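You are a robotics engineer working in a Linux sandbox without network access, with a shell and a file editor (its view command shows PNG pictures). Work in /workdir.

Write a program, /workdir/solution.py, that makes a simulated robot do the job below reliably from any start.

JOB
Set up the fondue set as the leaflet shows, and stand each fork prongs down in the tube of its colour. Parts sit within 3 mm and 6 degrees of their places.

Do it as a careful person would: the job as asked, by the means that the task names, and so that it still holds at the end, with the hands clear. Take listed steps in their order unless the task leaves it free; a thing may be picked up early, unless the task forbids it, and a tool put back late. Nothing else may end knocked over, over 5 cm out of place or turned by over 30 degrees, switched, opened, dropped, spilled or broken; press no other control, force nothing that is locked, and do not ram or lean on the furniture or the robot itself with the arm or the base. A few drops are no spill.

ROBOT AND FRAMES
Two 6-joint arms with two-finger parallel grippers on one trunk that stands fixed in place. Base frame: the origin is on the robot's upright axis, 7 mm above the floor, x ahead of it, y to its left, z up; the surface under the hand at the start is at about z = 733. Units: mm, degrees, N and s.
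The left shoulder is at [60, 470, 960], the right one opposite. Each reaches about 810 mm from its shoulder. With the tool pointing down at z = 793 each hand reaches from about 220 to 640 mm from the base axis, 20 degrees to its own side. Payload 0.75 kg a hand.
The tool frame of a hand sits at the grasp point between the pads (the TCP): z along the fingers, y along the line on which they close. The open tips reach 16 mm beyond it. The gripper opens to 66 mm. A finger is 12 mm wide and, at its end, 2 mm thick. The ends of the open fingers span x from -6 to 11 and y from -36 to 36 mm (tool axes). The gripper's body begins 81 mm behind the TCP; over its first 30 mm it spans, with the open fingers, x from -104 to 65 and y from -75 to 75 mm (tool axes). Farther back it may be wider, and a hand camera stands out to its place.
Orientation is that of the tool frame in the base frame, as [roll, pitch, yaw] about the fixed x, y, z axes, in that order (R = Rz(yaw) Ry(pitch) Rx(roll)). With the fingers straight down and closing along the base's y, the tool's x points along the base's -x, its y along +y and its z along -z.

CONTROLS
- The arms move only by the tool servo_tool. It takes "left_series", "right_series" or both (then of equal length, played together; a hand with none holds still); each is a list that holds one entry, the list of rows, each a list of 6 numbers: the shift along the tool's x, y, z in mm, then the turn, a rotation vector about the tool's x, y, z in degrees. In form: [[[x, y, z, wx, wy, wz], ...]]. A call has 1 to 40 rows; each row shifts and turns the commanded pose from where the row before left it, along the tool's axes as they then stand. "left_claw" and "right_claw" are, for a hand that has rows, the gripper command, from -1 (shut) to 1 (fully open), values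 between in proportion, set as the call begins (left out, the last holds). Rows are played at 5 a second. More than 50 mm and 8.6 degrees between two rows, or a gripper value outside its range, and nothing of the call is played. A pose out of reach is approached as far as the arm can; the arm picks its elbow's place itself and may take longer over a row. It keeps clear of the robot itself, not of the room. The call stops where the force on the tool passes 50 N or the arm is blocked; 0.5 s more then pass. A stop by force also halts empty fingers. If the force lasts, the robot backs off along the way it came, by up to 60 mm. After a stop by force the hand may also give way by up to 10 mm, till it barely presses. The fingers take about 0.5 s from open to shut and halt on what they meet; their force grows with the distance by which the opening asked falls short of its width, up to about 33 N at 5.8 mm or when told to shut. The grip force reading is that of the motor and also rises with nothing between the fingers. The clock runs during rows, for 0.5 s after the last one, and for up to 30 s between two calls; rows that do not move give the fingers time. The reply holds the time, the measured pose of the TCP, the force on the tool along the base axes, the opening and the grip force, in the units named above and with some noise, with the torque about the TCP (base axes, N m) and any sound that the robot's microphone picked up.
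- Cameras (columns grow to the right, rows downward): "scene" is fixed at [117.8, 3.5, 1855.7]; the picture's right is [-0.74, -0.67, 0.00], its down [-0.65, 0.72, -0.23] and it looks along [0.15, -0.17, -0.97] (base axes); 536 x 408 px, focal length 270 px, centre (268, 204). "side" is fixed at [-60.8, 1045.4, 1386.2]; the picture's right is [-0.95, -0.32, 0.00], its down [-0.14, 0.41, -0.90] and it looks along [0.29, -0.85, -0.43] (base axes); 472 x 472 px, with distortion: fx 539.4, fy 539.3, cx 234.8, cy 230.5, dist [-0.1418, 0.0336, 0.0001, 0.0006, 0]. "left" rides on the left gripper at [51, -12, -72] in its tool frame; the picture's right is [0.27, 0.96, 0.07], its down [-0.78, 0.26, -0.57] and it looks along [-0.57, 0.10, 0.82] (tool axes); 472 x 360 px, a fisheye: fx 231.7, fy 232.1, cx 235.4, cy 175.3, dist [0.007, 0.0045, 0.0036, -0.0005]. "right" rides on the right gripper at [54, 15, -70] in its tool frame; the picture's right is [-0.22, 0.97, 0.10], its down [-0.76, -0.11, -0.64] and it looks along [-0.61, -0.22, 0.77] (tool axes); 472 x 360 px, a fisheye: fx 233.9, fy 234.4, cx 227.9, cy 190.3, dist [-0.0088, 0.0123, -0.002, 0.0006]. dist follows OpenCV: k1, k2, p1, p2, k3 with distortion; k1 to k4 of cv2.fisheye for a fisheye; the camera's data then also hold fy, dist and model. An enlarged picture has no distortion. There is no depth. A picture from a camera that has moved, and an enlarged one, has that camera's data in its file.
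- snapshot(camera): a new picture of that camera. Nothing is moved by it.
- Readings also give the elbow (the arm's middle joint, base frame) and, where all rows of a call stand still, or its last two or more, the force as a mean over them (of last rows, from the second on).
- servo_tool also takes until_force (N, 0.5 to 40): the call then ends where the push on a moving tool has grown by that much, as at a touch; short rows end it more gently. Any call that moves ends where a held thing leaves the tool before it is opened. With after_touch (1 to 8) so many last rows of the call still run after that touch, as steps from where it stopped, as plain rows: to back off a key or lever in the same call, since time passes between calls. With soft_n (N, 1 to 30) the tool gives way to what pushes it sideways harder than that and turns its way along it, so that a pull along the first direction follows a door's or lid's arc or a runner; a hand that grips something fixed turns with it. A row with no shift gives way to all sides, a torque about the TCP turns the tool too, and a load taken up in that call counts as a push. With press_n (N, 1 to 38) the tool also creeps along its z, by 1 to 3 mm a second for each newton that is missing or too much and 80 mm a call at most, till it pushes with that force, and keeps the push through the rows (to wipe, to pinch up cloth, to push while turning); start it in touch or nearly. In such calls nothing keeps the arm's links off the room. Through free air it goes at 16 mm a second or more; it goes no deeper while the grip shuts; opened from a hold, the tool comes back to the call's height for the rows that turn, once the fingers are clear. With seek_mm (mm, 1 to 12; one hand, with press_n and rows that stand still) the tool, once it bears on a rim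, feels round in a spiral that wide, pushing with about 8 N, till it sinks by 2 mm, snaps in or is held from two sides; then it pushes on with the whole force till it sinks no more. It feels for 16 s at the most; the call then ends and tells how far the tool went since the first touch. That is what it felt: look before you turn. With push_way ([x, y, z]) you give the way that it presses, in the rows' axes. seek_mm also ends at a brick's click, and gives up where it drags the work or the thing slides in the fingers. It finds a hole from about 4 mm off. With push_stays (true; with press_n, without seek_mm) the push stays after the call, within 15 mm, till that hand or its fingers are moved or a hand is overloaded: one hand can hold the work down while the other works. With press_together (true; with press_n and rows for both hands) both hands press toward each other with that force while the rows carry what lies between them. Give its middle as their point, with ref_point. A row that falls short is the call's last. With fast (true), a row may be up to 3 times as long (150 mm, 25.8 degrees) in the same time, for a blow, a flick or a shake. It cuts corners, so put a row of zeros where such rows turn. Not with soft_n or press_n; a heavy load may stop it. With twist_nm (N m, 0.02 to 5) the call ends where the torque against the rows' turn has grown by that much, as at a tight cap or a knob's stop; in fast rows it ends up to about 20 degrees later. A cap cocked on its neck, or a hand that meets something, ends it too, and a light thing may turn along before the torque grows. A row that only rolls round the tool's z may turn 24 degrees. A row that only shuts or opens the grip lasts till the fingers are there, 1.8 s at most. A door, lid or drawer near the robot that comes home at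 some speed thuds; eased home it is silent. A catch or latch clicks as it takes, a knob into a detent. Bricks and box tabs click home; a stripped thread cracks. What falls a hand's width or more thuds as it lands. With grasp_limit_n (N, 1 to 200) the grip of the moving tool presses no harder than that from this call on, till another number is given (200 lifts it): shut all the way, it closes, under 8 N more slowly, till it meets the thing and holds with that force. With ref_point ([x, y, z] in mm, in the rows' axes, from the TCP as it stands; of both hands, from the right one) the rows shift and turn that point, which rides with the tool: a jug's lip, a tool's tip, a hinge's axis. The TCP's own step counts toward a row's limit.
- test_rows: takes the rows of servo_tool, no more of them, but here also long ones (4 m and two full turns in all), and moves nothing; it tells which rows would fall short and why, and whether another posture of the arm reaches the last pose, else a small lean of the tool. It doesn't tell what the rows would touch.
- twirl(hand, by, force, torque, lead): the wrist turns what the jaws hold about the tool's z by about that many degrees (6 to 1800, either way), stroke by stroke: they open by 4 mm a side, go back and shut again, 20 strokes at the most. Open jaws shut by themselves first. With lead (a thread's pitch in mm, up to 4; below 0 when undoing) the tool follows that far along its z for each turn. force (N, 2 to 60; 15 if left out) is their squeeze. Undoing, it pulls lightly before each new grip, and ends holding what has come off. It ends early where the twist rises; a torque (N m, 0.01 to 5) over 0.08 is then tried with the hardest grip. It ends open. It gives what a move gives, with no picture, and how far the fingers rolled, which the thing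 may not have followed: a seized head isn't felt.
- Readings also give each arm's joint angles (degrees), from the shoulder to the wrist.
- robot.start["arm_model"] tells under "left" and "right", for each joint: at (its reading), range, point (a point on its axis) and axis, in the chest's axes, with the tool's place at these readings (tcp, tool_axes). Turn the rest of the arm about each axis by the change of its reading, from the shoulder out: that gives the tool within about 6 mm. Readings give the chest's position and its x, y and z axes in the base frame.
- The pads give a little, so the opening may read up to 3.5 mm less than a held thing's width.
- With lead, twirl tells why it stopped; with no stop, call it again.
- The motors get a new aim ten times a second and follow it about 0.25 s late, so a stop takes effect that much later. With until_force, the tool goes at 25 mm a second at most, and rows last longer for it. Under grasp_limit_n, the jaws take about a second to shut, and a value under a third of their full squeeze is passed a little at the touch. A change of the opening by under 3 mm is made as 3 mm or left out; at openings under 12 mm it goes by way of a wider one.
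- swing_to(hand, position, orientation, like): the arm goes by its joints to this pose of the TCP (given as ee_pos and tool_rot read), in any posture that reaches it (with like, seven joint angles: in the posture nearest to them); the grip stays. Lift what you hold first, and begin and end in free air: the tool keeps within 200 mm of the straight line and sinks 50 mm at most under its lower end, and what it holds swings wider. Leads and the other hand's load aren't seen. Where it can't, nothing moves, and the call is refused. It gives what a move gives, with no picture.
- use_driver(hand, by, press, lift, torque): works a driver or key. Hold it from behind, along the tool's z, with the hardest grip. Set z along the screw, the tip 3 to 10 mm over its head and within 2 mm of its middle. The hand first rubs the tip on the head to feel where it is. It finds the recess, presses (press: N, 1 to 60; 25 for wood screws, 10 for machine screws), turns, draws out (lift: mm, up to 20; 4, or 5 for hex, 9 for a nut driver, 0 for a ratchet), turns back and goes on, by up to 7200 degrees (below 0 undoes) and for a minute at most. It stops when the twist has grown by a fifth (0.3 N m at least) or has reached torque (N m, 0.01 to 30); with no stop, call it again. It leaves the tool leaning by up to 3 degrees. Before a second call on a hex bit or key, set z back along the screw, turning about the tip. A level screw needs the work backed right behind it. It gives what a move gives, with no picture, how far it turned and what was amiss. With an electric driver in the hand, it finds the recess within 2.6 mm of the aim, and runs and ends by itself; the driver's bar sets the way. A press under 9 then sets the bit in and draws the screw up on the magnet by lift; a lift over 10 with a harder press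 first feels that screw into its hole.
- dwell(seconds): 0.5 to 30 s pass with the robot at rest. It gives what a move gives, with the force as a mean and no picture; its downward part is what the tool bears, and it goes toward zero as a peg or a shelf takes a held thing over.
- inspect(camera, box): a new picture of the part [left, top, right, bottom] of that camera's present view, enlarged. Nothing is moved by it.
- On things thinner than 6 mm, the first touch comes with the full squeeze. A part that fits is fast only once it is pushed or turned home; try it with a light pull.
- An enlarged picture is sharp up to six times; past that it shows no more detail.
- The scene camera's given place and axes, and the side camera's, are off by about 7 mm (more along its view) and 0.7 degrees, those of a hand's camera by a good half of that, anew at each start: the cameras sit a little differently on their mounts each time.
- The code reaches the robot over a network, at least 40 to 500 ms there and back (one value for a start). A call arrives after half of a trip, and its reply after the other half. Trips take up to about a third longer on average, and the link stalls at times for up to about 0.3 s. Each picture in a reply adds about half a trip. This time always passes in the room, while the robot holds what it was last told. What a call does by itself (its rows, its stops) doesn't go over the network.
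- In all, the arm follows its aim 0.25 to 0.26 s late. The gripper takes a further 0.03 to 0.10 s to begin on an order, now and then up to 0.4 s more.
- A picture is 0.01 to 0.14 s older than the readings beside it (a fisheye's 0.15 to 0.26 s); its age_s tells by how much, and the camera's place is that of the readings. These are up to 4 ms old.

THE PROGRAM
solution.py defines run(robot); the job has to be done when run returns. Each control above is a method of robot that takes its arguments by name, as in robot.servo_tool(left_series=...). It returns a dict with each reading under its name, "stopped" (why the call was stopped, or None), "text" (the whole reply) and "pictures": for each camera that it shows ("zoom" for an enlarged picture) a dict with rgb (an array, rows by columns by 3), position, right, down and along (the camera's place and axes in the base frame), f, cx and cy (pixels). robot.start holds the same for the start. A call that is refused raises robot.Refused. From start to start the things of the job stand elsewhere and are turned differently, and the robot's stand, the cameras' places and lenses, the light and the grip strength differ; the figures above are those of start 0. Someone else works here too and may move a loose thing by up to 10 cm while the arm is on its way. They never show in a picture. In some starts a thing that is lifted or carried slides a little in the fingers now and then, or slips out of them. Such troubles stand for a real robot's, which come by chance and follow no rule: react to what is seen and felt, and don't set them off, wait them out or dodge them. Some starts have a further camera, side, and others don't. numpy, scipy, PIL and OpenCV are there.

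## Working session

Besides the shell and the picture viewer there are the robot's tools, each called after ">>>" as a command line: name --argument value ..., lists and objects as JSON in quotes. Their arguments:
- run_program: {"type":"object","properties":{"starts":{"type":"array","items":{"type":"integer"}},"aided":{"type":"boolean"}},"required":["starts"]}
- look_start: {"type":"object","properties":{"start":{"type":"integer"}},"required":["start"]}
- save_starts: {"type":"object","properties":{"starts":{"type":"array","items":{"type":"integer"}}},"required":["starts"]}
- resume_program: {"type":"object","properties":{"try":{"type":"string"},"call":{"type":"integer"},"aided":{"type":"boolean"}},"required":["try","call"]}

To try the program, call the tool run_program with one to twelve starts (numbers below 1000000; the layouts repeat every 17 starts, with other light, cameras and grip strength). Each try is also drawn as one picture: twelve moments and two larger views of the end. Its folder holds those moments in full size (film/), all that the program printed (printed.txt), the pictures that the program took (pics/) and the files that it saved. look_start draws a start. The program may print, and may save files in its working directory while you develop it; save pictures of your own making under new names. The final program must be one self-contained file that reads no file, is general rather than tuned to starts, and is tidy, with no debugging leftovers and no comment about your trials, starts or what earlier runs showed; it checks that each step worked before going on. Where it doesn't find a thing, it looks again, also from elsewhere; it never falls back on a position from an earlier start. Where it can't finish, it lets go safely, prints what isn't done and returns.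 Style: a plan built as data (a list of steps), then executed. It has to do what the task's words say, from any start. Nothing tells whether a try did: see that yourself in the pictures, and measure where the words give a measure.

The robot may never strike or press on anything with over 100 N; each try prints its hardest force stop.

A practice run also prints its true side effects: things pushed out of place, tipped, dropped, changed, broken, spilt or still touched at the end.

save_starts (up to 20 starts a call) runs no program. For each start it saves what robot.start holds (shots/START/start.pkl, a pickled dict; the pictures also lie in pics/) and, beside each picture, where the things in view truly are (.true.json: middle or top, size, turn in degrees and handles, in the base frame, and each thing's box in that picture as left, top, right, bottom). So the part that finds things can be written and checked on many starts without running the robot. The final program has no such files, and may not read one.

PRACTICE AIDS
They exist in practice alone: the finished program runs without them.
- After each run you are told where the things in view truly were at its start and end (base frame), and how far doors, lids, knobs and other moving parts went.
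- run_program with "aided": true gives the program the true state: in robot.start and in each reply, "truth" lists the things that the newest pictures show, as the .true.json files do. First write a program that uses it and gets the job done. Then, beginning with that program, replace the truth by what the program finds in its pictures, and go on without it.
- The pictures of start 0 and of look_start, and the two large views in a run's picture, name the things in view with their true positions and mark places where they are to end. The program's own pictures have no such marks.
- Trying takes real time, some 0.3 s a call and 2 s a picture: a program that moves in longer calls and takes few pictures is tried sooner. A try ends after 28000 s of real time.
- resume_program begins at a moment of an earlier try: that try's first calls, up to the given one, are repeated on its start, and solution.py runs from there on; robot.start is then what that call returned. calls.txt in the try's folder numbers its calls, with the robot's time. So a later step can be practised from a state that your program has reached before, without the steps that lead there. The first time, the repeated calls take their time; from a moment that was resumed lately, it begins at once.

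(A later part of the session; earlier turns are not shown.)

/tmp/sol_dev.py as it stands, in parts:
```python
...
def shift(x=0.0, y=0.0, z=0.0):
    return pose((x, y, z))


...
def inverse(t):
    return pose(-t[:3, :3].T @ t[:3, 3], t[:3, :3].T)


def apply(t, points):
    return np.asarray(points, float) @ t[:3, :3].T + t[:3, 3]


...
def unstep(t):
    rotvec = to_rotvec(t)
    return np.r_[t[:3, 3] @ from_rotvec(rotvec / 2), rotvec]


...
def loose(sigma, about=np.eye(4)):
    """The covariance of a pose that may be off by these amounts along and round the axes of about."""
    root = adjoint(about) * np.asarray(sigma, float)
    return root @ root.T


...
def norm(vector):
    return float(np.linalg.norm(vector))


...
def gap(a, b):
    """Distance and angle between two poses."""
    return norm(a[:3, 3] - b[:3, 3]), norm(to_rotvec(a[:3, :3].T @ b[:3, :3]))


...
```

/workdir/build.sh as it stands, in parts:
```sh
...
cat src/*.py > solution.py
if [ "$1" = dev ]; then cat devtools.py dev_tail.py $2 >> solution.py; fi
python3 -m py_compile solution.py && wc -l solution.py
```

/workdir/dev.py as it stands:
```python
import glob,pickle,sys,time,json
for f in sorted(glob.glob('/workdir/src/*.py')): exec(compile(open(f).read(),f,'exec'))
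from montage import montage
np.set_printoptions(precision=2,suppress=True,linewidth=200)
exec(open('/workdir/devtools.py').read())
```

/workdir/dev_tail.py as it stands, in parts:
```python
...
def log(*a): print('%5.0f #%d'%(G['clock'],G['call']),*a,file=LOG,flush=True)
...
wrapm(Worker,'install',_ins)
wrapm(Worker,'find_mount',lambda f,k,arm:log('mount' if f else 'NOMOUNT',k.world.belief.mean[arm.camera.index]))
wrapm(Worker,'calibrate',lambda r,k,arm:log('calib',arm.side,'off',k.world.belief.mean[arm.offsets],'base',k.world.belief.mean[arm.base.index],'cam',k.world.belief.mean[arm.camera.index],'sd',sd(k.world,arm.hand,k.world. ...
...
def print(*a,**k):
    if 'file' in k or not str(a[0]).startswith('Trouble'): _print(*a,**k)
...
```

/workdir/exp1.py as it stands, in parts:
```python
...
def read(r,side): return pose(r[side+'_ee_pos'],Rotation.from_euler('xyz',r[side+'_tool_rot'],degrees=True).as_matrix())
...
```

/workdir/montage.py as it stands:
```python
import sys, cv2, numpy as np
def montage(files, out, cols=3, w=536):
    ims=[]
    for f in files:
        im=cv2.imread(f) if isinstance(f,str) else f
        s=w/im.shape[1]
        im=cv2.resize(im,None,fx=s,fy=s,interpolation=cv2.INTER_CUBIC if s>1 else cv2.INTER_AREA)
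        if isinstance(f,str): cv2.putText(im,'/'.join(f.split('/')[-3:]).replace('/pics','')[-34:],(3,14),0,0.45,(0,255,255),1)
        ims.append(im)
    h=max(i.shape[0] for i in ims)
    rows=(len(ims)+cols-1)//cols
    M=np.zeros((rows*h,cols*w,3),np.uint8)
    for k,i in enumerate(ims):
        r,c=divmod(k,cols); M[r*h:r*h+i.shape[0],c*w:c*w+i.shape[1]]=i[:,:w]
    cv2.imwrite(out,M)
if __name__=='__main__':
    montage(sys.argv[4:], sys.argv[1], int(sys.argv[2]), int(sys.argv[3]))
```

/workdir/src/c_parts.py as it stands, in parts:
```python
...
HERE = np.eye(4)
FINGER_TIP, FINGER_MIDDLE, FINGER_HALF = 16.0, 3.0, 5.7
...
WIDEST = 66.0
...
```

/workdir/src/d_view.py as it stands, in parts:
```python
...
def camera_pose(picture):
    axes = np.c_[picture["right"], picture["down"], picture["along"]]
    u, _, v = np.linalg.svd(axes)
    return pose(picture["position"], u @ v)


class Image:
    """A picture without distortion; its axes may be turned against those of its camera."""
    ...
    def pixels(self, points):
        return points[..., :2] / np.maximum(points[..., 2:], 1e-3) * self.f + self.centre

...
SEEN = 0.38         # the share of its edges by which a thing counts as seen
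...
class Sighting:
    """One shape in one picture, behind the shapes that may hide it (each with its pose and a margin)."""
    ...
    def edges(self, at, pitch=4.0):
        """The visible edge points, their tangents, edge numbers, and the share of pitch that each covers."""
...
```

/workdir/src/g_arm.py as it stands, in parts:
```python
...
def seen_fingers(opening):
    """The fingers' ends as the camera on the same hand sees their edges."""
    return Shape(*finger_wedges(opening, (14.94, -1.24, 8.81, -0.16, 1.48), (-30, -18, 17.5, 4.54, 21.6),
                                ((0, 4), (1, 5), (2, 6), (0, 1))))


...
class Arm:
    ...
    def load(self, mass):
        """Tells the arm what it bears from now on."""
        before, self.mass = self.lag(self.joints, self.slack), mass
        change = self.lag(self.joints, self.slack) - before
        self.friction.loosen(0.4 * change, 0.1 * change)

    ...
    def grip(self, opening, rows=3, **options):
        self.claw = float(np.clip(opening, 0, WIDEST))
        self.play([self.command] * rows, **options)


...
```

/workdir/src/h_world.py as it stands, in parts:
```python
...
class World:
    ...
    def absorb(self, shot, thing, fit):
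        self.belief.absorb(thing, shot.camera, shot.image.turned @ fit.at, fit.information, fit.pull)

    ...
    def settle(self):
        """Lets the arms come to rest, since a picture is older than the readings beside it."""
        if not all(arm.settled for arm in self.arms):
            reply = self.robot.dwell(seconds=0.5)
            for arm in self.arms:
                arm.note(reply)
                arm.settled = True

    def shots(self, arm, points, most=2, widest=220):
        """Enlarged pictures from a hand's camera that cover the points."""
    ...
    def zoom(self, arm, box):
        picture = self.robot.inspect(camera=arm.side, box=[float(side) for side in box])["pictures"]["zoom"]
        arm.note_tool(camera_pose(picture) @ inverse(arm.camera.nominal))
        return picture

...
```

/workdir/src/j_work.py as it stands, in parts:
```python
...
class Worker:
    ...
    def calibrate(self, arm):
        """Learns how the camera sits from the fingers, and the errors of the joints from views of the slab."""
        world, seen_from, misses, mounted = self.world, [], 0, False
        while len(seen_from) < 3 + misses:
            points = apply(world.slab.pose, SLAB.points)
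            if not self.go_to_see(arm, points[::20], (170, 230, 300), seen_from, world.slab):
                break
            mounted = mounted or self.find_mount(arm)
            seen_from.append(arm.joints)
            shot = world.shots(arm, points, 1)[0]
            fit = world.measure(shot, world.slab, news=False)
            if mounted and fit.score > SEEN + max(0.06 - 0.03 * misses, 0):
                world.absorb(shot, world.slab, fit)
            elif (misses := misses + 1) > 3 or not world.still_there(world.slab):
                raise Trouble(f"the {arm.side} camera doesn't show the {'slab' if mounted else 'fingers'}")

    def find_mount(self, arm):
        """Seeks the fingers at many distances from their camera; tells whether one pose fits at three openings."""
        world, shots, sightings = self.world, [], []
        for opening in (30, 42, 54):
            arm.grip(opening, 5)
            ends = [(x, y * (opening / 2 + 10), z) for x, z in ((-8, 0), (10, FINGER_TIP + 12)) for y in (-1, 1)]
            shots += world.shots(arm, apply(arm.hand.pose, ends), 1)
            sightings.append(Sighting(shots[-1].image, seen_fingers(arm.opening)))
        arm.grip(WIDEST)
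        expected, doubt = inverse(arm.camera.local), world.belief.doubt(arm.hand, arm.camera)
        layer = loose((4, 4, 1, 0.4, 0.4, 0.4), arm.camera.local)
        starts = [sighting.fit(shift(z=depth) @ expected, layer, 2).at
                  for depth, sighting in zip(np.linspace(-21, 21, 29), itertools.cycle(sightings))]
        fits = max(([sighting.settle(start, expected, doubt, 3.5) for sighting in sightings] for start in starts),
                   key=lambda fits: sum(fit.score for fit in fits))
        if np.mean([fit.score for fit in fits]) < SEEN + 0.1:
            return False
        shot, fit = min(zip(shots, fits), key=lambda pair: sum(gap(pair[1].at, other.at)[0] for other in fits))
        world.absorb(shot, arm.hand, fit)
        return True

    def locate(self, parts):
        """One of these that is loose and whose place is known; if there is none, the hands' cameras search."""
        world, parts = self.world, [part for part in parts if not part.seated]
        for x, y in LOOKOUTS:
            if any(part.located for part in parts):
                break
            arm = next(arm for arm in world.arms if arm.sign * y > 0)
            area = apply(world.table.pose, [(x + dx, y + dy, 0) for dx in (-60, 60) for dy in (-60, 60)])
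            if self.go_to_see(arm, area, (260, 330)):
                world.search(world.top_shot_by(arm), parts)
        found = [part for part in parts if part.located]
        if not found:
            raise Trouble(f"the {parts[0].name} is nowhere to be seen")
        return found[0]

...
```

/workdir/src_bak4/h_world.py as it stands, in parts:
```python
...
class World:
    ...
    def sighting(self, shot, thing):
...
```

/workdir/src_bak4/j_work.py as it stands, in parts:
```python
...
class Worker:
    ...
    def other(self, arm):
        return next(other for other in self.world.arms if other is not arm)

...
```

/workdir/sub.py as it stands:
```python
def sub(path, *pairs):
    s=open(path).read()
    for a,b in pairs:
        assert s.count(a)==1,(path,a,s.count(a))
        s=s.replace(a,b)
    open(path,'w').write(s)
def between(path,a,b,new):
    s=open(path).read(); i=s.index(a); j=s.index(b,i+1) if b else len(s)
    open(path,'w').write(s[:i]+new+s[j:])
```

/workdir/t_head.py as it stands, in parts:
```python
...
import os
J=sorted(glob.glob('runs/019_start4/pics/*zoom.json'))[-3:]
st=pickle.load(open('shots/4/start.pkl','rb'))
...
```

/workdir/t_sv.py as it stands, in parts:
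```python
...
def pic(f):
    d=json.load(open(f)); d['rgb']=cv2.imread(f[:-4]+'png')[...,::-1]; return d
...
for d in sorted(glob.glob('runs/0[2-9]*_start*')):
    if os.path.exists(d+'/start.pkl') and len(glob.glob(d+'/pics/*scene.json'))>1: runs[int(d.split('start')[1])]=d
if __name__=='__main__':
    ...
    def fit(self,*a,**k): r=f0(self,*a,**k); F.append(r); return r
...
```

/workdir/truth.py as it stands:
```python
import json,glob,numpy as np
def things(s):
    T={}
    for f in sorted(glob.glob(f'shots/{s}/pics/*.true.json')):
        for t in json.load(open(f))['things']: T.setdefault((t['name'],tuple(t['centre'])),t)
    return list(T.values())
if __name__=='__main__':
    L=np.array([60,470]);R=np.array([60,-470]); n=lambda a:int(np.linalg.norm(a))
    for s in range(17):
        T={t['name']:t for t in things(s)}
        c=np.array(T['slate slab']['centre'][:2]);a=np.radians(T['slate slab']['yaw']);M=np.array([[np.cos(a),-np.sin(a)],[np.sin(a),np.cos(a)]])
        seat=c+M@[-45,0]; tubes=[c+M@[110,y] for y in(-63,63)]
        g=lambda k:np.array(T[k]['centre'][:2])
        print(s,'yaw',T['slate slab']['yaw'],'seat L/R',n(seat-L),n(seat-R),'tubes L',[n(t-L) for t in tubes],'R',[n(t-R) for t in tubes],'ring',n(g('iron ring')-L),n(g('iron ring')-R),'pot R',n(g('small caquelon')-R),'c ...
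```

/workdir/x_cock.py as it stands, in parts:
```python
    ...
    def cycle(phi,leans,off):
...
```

```bash
cd /workdir && cat > t_m4.py <<'E'
import sys
argv=sys.argv; __name__='x'
exec(open('t_sv.py').read())
def mount_pics(d,side):
    class R: start=pickle.load(open(d+'/start.pkl','rb')); Refused=KeyError
    k=Worker(R); w=k.world; arm=w.arms[side=='left']
    fs=sorted(glob.glob(d+'/pics/*zoom.json'),key=lambda f:int(os.path.basename(f).split('_')[0]))
    fs=[f for f in fs[:40] if json.load(open(f))['position'][2]<1500]; P=[np.array(json.load(open(f))['position']) for f in fs]
    I=[i for i in range(len(fs)-2) if norm(P[i]-P[i+2])<3][side=='left']
    return k,arm,[pic(f) for f in fs[I:I+3]]
if len(argv)>2:
    d='runs/'+argv[1]; k,arm,pics=mount_pics(d,argv[2]); w=k.world
    S=[Sighting(Image(p),seen_fingers(o)) for p,o in zip(pics,(30,42,54))]
    expected,doubt=inverse(arm.camera.local),w.belief.doubt(arm.hand,arm.camera); layer=loose((4,4,1,.4,.4,.4),arm.camera.local); R=[]
    for depth,s in zip(np.linspace(-21,21,29),itertools.cycle(S)):
        st=s.fit(shift(z=depth)@expected,layer,2); F=[q.settle(st.at,expected,doubt,3.5) for q in S]; R.append((depth,F))
        if abs(depth)<17: print('%5.1f %.2f'%(depth,st.score),np.array([f.score for f in F]),np.array([unstep(expected@inverse(f.at))[2] for f in F]),unstep(expected@inverse(F[1].at))[[0,1,3,4,5]])
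    F=max(R,key=lambda r:sum(f.score for f in r[1]))[1]; ims=[]
    for p,s,f in zip(pics,S,F):
        im=np.ascontiguousarray((255*(p['rgb'][...,::-1]/255.)**.5).astype('u1'))
        for u in s.image.pixels(apply(f.at,s.edges(f.at,12)[0])): cv2.circle(im,tuple(np.round(u).astype(int).tolist()),1,(0,0,255),-1)
        ims.append(im)
    montage(ims,'v/m.png',3,480)
E
python3 t_m4.py 066_start147 left
```

```text
-16.5 0.15 [0.15 0.18 0.09] [13.14 18.59 17.48] [-2.84 -0.42  0.35  0.23  0.18]
-15.0 0.20 [0.12 0.2  0.06] [ 9.   12.92 14.37] [-3.46 -0.43  0.21 -0.04  1.27]
-13.5 0.19 [0.11 0.1  0.2 ] [ 9.76 12.46 13.25] [-0.17 -0.77  0.88  0.01 -0.43]
-12.0 0.15 [0.15 0.16 0.09] [12.87 15.79 16.76] [-3.46  1.66  1.09  0.25 -0.87]
-10.5 0.20 [0.12 0.2  0.11] [ 8.8  12.26  5.08] [-3.07 -0.58 -0.59 -0.2   1.54]
 -9.0 0.22 [0.1  0.12 0.23] [10.96  7.55  9.46] [ 0.76 -6.98  1.46 -1.41  0.44]
 -7.5 0.19 [0.2  0.1  0.14] [ 5.11 -0.59 11.8 ] [ 0.84 -6.98  0.5  -0.21  1.16]
 -6.0 0.21 [0.1  0.22 0.11] [10.29  7.2   8.  ] [-7.84 -3.38  1.36  1.11 -0.22]
 -4.5 0.18 [0.12 0.1  0.19] [5.07 5.77 1.36] [-1.52 -0.6   0.21  0.17 -0.28]
 -3.0 0.15 [0.15 0.18 0.08] [1.65 2.27 6.03] [-4.84  2.06 -0.78 -0.05  0.9 ]
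 -1.5 0.19 [0.1  0.21 0.11] [7.62 6.51 8.  ] [-6.4  -2.95  1.16  0.27  0.03]
  0.0 0.19 [0.09 0.1  0.19] [-0.05 -0.1  -1.34] [-2.03 -5.75 -0.09 -0.01  1.77]
  1.5 0.15 [0.15 0.17 0.08] [0.82 2.17 6.28] [-4.67  1.78 -1.01 -0.13  0.99]
  3.0 0.18 [0.08 0.18 0.12] [-6.41 -7.3   0.82] [-8.94  0.2   1.49  0.33  0.09]
  4.5 0.15 [0.11 0.09 0.17] [ 0.6  -3.79 -0.95] [-2.51  2.6   0.69 -0.38 -1.68]
  6.0 0.16 [0.16 0.09 0.09] [-5.86 -4.1  -2.72] [ 0.57 -7.04 -0.56 -0.16 -0.22]
  7.5 0.15 [0.1  0.18 0.05] [  0.15 -11.34 -16.99] [-11.05 -13.23   1.26  -0.21   0.56]
  9.0 0.18 [0.09 0.1  0.19] [ -3.39  -9.99 -10.28] [-3.87  4.13  0.52 -0.3  -2.44]
 10.5 0.15 [0.15 0.1  0.06] [-12.78 -20.82 -17.99] [-0.97  2.21  1.    2.15  2.2 ]
 12.0 0.15 [0.09 0.15 0.06] [-10.91 -11.11  -7.98] [ 0.4  -1.66  0.9  -0.18  1.96]
 13.5 0.17 [0.08 0.1  0.19] [ -3.81 -12.02 -10.33] [-2.98  4.61 -0.06  0.25  0.4 ]
 15.0 0.14 [0.15 0.1  0.06] [-12.99 -20.66 -17.31] [0.85 1.7  0.72 1.2  2.68]
 16.5 0.18 [0.07 0.21 0.09] [-19.11 -13.29 -12.01] [-7.93  6.24 -0.26  0.12  1.21]
```

View /workdir/v/m.png

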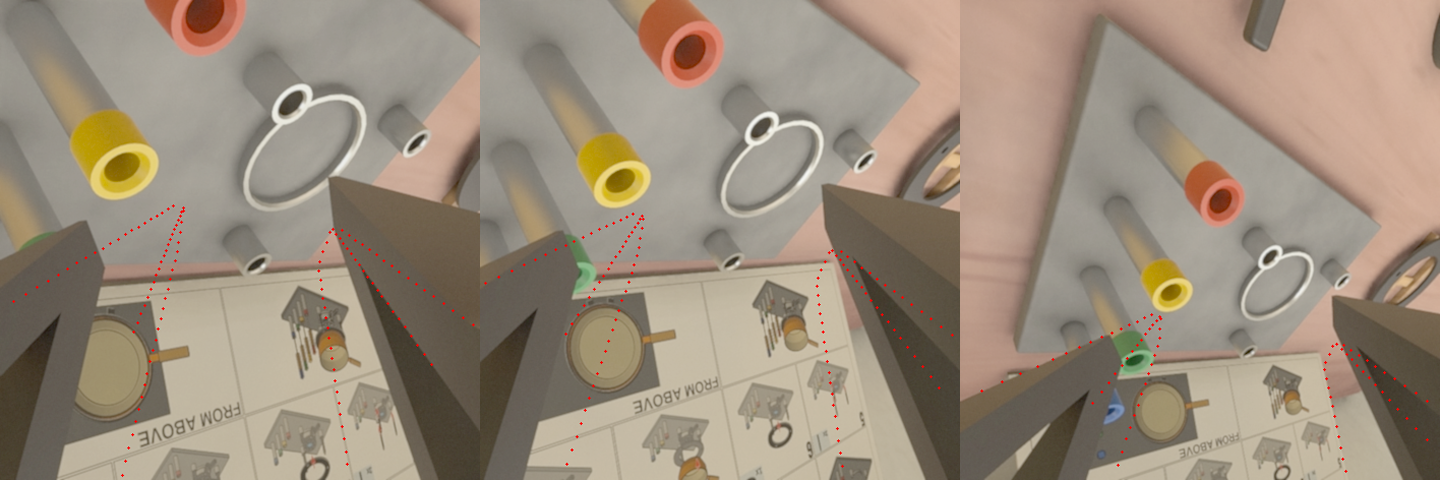

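```bash
cd /workdir && python3 - <<'E'
from sub import sub
sub('t_m4.py',("I=[i for i in range(len(fs)-2) if norm(P[i]-P[i+2])<3][side=='left']","I=[i for i in range(len(fs)-3) if norm(P[i]-P[i+3])<3][side=='left']"))
E
python3 t_m4.py 066_start147 left
```

```text
-16.5 0.53 [0.52 0.57 0.64] [13.66 11.   11.28] [-4.09 -2.16 -0.59 -0.64  0.04]
-15.0 0.43 [0.38 0.43 0.45] [14.48 13.03 12.13] [-0.55 -5.18  0.07 -0.15  0.37]
-13.5 0.66 [0.28 0.58 0.64] [ 6.2  11.31 11.15] [-4.29 -2.23 -0.48 -0.53 -0.14]
-12.0 0.51 [0.52 0.56 0.66] [13.67 10.97 10.9 ] [-4.09 -2.14 -0.58 -0.63  0.05]
-10.5 0.57 [0.52 0.56 0.66] [13.63 11.   10.73] [-4.09 -2.14 -0.57 -0.64  0.04]
 -9.0 0.66 [0.28 0.57 0.64] [ 6.16 11.09 11.14] [-4.17 -2.16 -0.52 -0.59 -0.04]
 -7.5 0.38 [0.33 0.4  0.48] [7.23 8.04 8.06] [ 0.52 -0.45  0.02 -0.69  1.52]
 -6.0 0.42 [0.36 0.44 0.48] [5.23 2.55 6.18] [-3.11  0.92  0.21  0.16 -0.36]
 -4.5 0.68 [0.44 0.58 0.68] [-3.6  -1.37 -1.03] [-2.09  2.18  0.12  0.06  0.09]
 -3.0 0.51 [0.44 0.58 0.68] [-3.61 -1.37 -1.03] [-2.09  2.18  0.13  0.06  0.1 ]
 -1.5 0.58 [0.44 0.58 0.68] [-3.6  -1.36 -1.03] [-2.1   2.18  0.13  0.07  0.09]
  0.0 0.68 [0.44 0.58 0.68] [-3.6  -1.37 -1.04] [-2.09  2.18  0.13  0.07  0.1 ]
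  1.5 0.44 [0.43 0.58 0.68] [-3.61 -1.36 -1.03] [-2.12  2.2   0.15  0.09  0.1 ]
  3.0 0.57 [0.44 0.58 0.68] [-3.6  -1.37 -1.04] [-2.09  2.18  0.13  0.06  0.09]
  4.5 0.68 [0.44 0.58 0.68] [-3.6  -1.38 -1.03] [-2.09  2.18  0.13  0.07  0.1 ]
  6.0 0.42 [0.43 0.58 0.68] [-3.6  -1.34 -1.03] [-2.13  2.19  0.15  0.09  0.09]
  7.5 0.56 [0.44 0.58 0.68] [-3.6  -1.36 -1.04] [-2.1   2.18  0.13  0.07  0.1 ]
  9.0 0.47 [0.38 0.58 0.47] [-7.85 -1.33 -8.48] [-2.13  2.18  0.14  0.09  0.09]
 10.5 0.42 [0.43 0.58 0.68] [-3.6  -1.32 -1.03] [-2.14  2.19  0.15  0.09  0.09]
 12.0 0.41 [0.43 0.58 0.67] [-3.6  -1.3  -1.03] [-2.16  2.2   0.16  0.11  0.09]
 13.5 0.44 [0.36 0.47 0.47] [-10.43  -2.98  -8.73] [-1.53  2.53 -0.05 -0.08  0.21]
 15.0 0.36 [0.37 0.32 0.06] [-25.67 -14.41 -13.33] [ 5.82 -8.47  0.43  0.39 -0.59]
 16.5 0.36 [0.27 0.39 0.41] [-23.85 -19.84 -11.01] [2.1  8.1  0.2  0.12 0.87]
```

View /workdir/v/m.png

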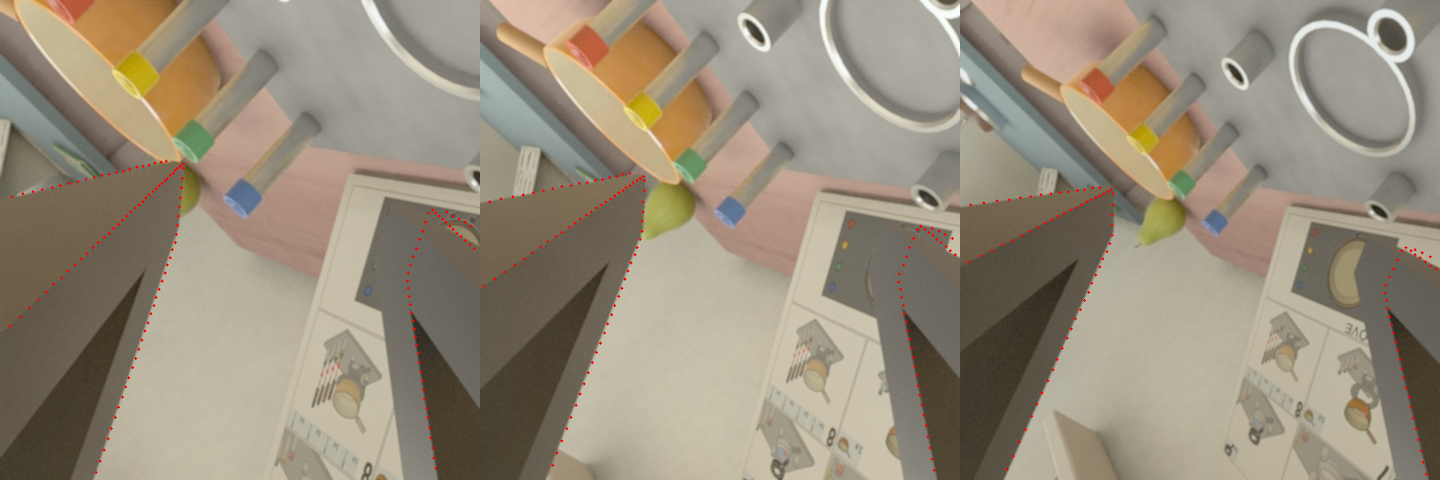

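```bash
cd /workdir && cat > t_m5.py <<'E'
import sys
part=int(sys.argv[1]); sys.argv=sys.argv[:1]
exec(open('t_m4.py').read())
for s_,d in sorted(runs.items(),reverse=True)[part::2]:
  for side in('right','left'):
    try: k,arm,pics=mount_pics(d,side)
    except Exception as e: continue
    w=k.world; S=[Sighting(Image(p),seen_fingers(o)) for p,o in zip(pics,(30,42,54))]
    expected,doubt=inverse(arm.camera.local),w.belief.doubt(arm.hand,arm.camera); layer=loose((4,4,1,.4,.4,.4),arm.camera.local); R=[]
    for depth,s in zip(np.linspace(-21,21,29),itertools.cycle(S)):
        st=s.fit(shift(z=depth)@expected,layer,2); F=[q.settle(st.at,expected,doubt,3.5) for q in S]
        m=min(F,key=lambda f:sum(gap(f.at,o.at)[0] for o in F)); R.append((np.mean([f.score for f in F]),m.at))
    b=max(R,key=lambda r:r[0]); o=max([r for r in R if gap(r[1],b[1])[0]>4]+[(0,HERE)],key=lambda r:r[0])
    print(d[5:],side,'%.3f %.3f %.3f %.1f %.1f'%(b[0]-o[0],b[0],o[0],unstep(expected@inverse(b[1]))[2],unstep(expected@inverse(o[1]))[2]),flush=True)
E
(timeout 570 python3 t_m5.py 0 > m0.txt 2>&1 & timeout 570 python3 t_m5.py 1 > m1.txt 2>&1; wait); cat m0.txt m1.txt | wc -l; cat m0.txt m1.txt | sort -k3,3n | head -16; cat m0.txt m1.txt | python3 -c "
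import sys,numpy as np
v=np.array([list(map(float,l.split()[2:])) for l in sys.stdin]); print(np.percentile(v[:,:2],[5,25,50,75],axis=0).T.round(2),v[:,3].std())"
```

```text
124
061_start125 left 0.002 0.152 0.150 7.7 5.6
054_start86 left 0.006 0.187 0.182 15.6 -3.4
066_start147 left 0.016 0.582 0.566 11.0 -1.4
056_start101 left 0.026 0.217 0.191 18.2 13.9
054_start87 left 0.045 0.694 0.650 -11.5 3.2
053_start79 right 0.055 0.637 0.582 3.3 17.2
055_start96 right 0.055 0.666 0.611 -12.2 1.8
055_start96 left 0.057 0.680 0.623 -5.7 8.4
054_start75 left 0.061 0.641 0.580 -1.1 14.0
056_start113 left 0.063 0.682 0.619 0.1 14.4
064_start137 left 0.064 0.756 0.692 -0.7 15.1
055_start100 left 0.066 0.651 0.585 -1.1 12.3
054_start87 right 0.067 0.753 0.686 -1.4 12.2
054_start92 right 0.070 0.769 0.699 -2.7 11.9
055_start109 left 0.071 0.750 0.679 -1.0 14.8
064_start126 right 0.072 0.727 0.655 2.5 14.8
[[0.06 0.1  0.12 0.16]
 [0.64 0.7  0.74 0.77]] 6.041429277573388
```

```bash
cd /workdir && grep -h "mount\|MOUNT" runs/061_start125/log.txt runs/054_start86/log.txt runs/056_start101/log.txt | cut -c1-80; python3 - <<'E'
from sub import sub
s=open('src/j_work.py').read(); a=s.index('    def find_mount(self, arm):'); b=s.index('    def locate(self, parts):')
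sub('src/j_work.py',
(s[a:b],'''    def look_at_fingers(self, arm):
        """Shots of the fingers at three openings, each with its sighting."""
        views = []
        for opening in (30, 42, 54):
            arm.grip(opening, 5)
            ends = [(x, y * (opening / 2 + 10), z) for x, z in ((-8, 0), (10, FINGER_TIP + 12)) for y in (-1, 1)]
            shot = self.world.shots(arm, apply(arm.hand.pose, ends), 1)[0]
            views.append((shot, Sighting(shot.image, seen_fingers(arm.opening))))
        arm.grip(WIDEST)
        return views

    def find_mount(self, arm, views):
        """Seeks the fingers at many distances from their camera; tells whether one pose fits clearly best."""
        world, (shots, sightings), rivals = self.world, zip(*views), []
        expected, doubt = inverse(arm.camera.local), world.belief.doubt(arm.hand, arm.camera)
        layer = loose((4, 4, 1, 0.4, 0.4, 0.4), arm.camera.local)
        for depth, first in zip(np.linspace(-21, 21, 29), itertools.cycle(sightings)):
            start = first.fit(shift(z=depth) @ expected, layer, 2).at
            fits = [sighting.settle(start, expected, doubt, 3.5) for sighting in sightings]
            typical = np.argmin([sum(gap(fit.at, other.at)[0] for other in fits) for fit in fits])
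            rivals.append((sum(fit.score for fit in fits), shots[typical], fits[typical]))
        best, shot, fit = max(rivals, key=lambda rival: rival[0])
        second = max((score for score, _, other in rivals if gap(other.at, fit.at)[0] > 4), default=0)
        if best < max((SEEN + 0.1) * len(views), second + 0.25):
            return False
        world.absorb(shot, arm.hand, fit)
        return True

'''),
('world, seen_from, misses, mounted = self.world, [], 0, False','world, seen_from, fingers, misses, mounted = self.world, [], [], 0, False'),
('''            mounted = mounted or self.find_mount(arm)
''','''            if not mounted:
                fingers += self.look_at_fingers(arm)
                mounted = self.find_mount(arm, fingers)
'''))
sub('dev_tail.py',("lambda f,k,arm:log('mount'","lambda f,k,arm,v:log('mount'"))
E
python3 - <<'E'
import cv2,glob,numpy as np,re
from montage import montage
d='/workdir/runs/066_start153/'
S=sorted(glob.glob(d+'s[0-9]*.jpg')); print([s[-8:-4] for s in S])
ims=[]
for n in ('s069','o070','o071','o072','o073','o074','o075','o076'):
    im=cv2.imread(d+n+'.jpg')
    if im is None: continue
    if n[0]=='s': im=im[980:1200,0:220].copy()
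    im=cv2.resize(im,(400,400)); cv2.putText(im,n,(5,25),0,.8,(0,255,255),2); ims.append(im)
montage(ims,'/workdir/v/m.png',4,340)
E
sed -n '/#276 /,/#327 find/p' runs/066_start153/log.txt | grep -v "creep\|hover" | cut -c1-150 | tail -n +8 | head -40
```

```text
   56 #23 mount [ 2.   1.9 -6.7  0.3 -0.   0.1]
  106 #59 mount [ 1.9  1.9 -6.7  0.3  0.   0.2]
  156 #80 mount [ 0.2 -2.6 -1.6  0.  -0.5 -0.1]
   51 #22 mount [-1.1  3.  -5.9  0.4 -0.1 -0.3]
   94 #58 mount [-1.   3.1 -5.9  0.5 -0.2 -0.3]
  133 #78 mount [-1.4  4.1 -5.2  0.6  0.  -0.2]
   51 #23 mount [-0.7 -3.   3.3  0.3 -0.1 -0.4]
  103 #62 mount [-0.6 -3.   3.3  0.3 -0.2 -0.4]
  142 #82 mount [ 2.   0.7  2.3 -0.7  0.3  0.4]
['s007', 's026', 's044', 's065', 's069', 's077', 's078', 's091', 's104', 's107', 's110', 's113', 's116', 's141', 's160', 's176', 's198']
  474 #288    sink [0.7 0.4 0.8]
  475 #289    grip 0 -> 10.7 32.6
  478 #290      straight err [-0.4 -0.2  0. ] 0.3 open 5.5
  480 #292    pic 72 stove leg score 0.16 len 28 d [ 0.4  1.1  0.8  0.7 -0.1  0.1] MISS
  480 #292    stove leg tilt 0.3 true [-414.7   20.4   73.5] yaw -21 tilt 1 belief-true [ 1.1 -1.1 19.5]
  480 #293    pic 73 stove leg score 0.16 len 27 d [ 0.4  1.2  0.5  1.1 -0.   0.1] MISS
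  480 #293    stove leg tilt 0.3 true [-414.7   20.4   73.5] yaw -21 tilt 1 belief-true [ 1.1 -1.1 19.5]
  480 #294    pic 74 stove leg score 0.22 len 32 d [ 0.8 -2.  -0.5  0.6  0.6 -0.4] MISS
  480 #294    stove leg tilt 0.3 true [-414.7   20.4   73.5] yaw -21 tilt 1 belief-true [ 1.1 -1.1 19.5]
  480 #294 TROUBLE the stove leg doesn't sit in the hand as it should
  486 #295    travel right err [ 0.6 -1.1  0.3] q [-37   8 133  26  61  34] open 5.5
  487 #297    pic 75 stove leg score 0.19 len 26 d [-0.1 -1.3 -0.3  0.2  0.4 -0.2] MISS
  487 #297    stove leg tilt 0.0 true [-431.7  -48.3   58.5] yaw -66 tilt 1 belief-true [ 1.8 -2.6 19. ]
  495 #302    sink [ 3.9  2.  19.5]
  496 #303    grip 17.7 -> 17.7 0.0
  498 #304      straight err [-0.5  0.2 -0.8] 0.2 open 17.7
  500 #306    pic 76 stove leg score 0.81 len 75 d [-3.5  4.4  0.   0.1 -0.1 -0.2] 
  500 #306    stove leg tilt 0.1 true [-429.9  -47.3   44.5] yaw -67 tilt 0 belief-true [ 0.6 -1.7 -1.9]
  504 #317 find stove leg (array([237.8, 186.3, 738.2]), 90, 'true [-372.7   21.5   49.5] yaw -134 tilt 0 belief-true [539.3 346.2 -43.6]')
  504 #317 survey slab 0.64/2450, leaf 0.56/1487, caqu 0.68/1251, ring 0.76/1120, rest 0.71/679, bloc 0.66/538, cove* 0.74/710, cup* 0.61/149, tin* 0.
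  504 #317 TROUBLE there is no way to grip the stove leg and to put it in its place
  504 #327 find stove leg NOT FOUND
```

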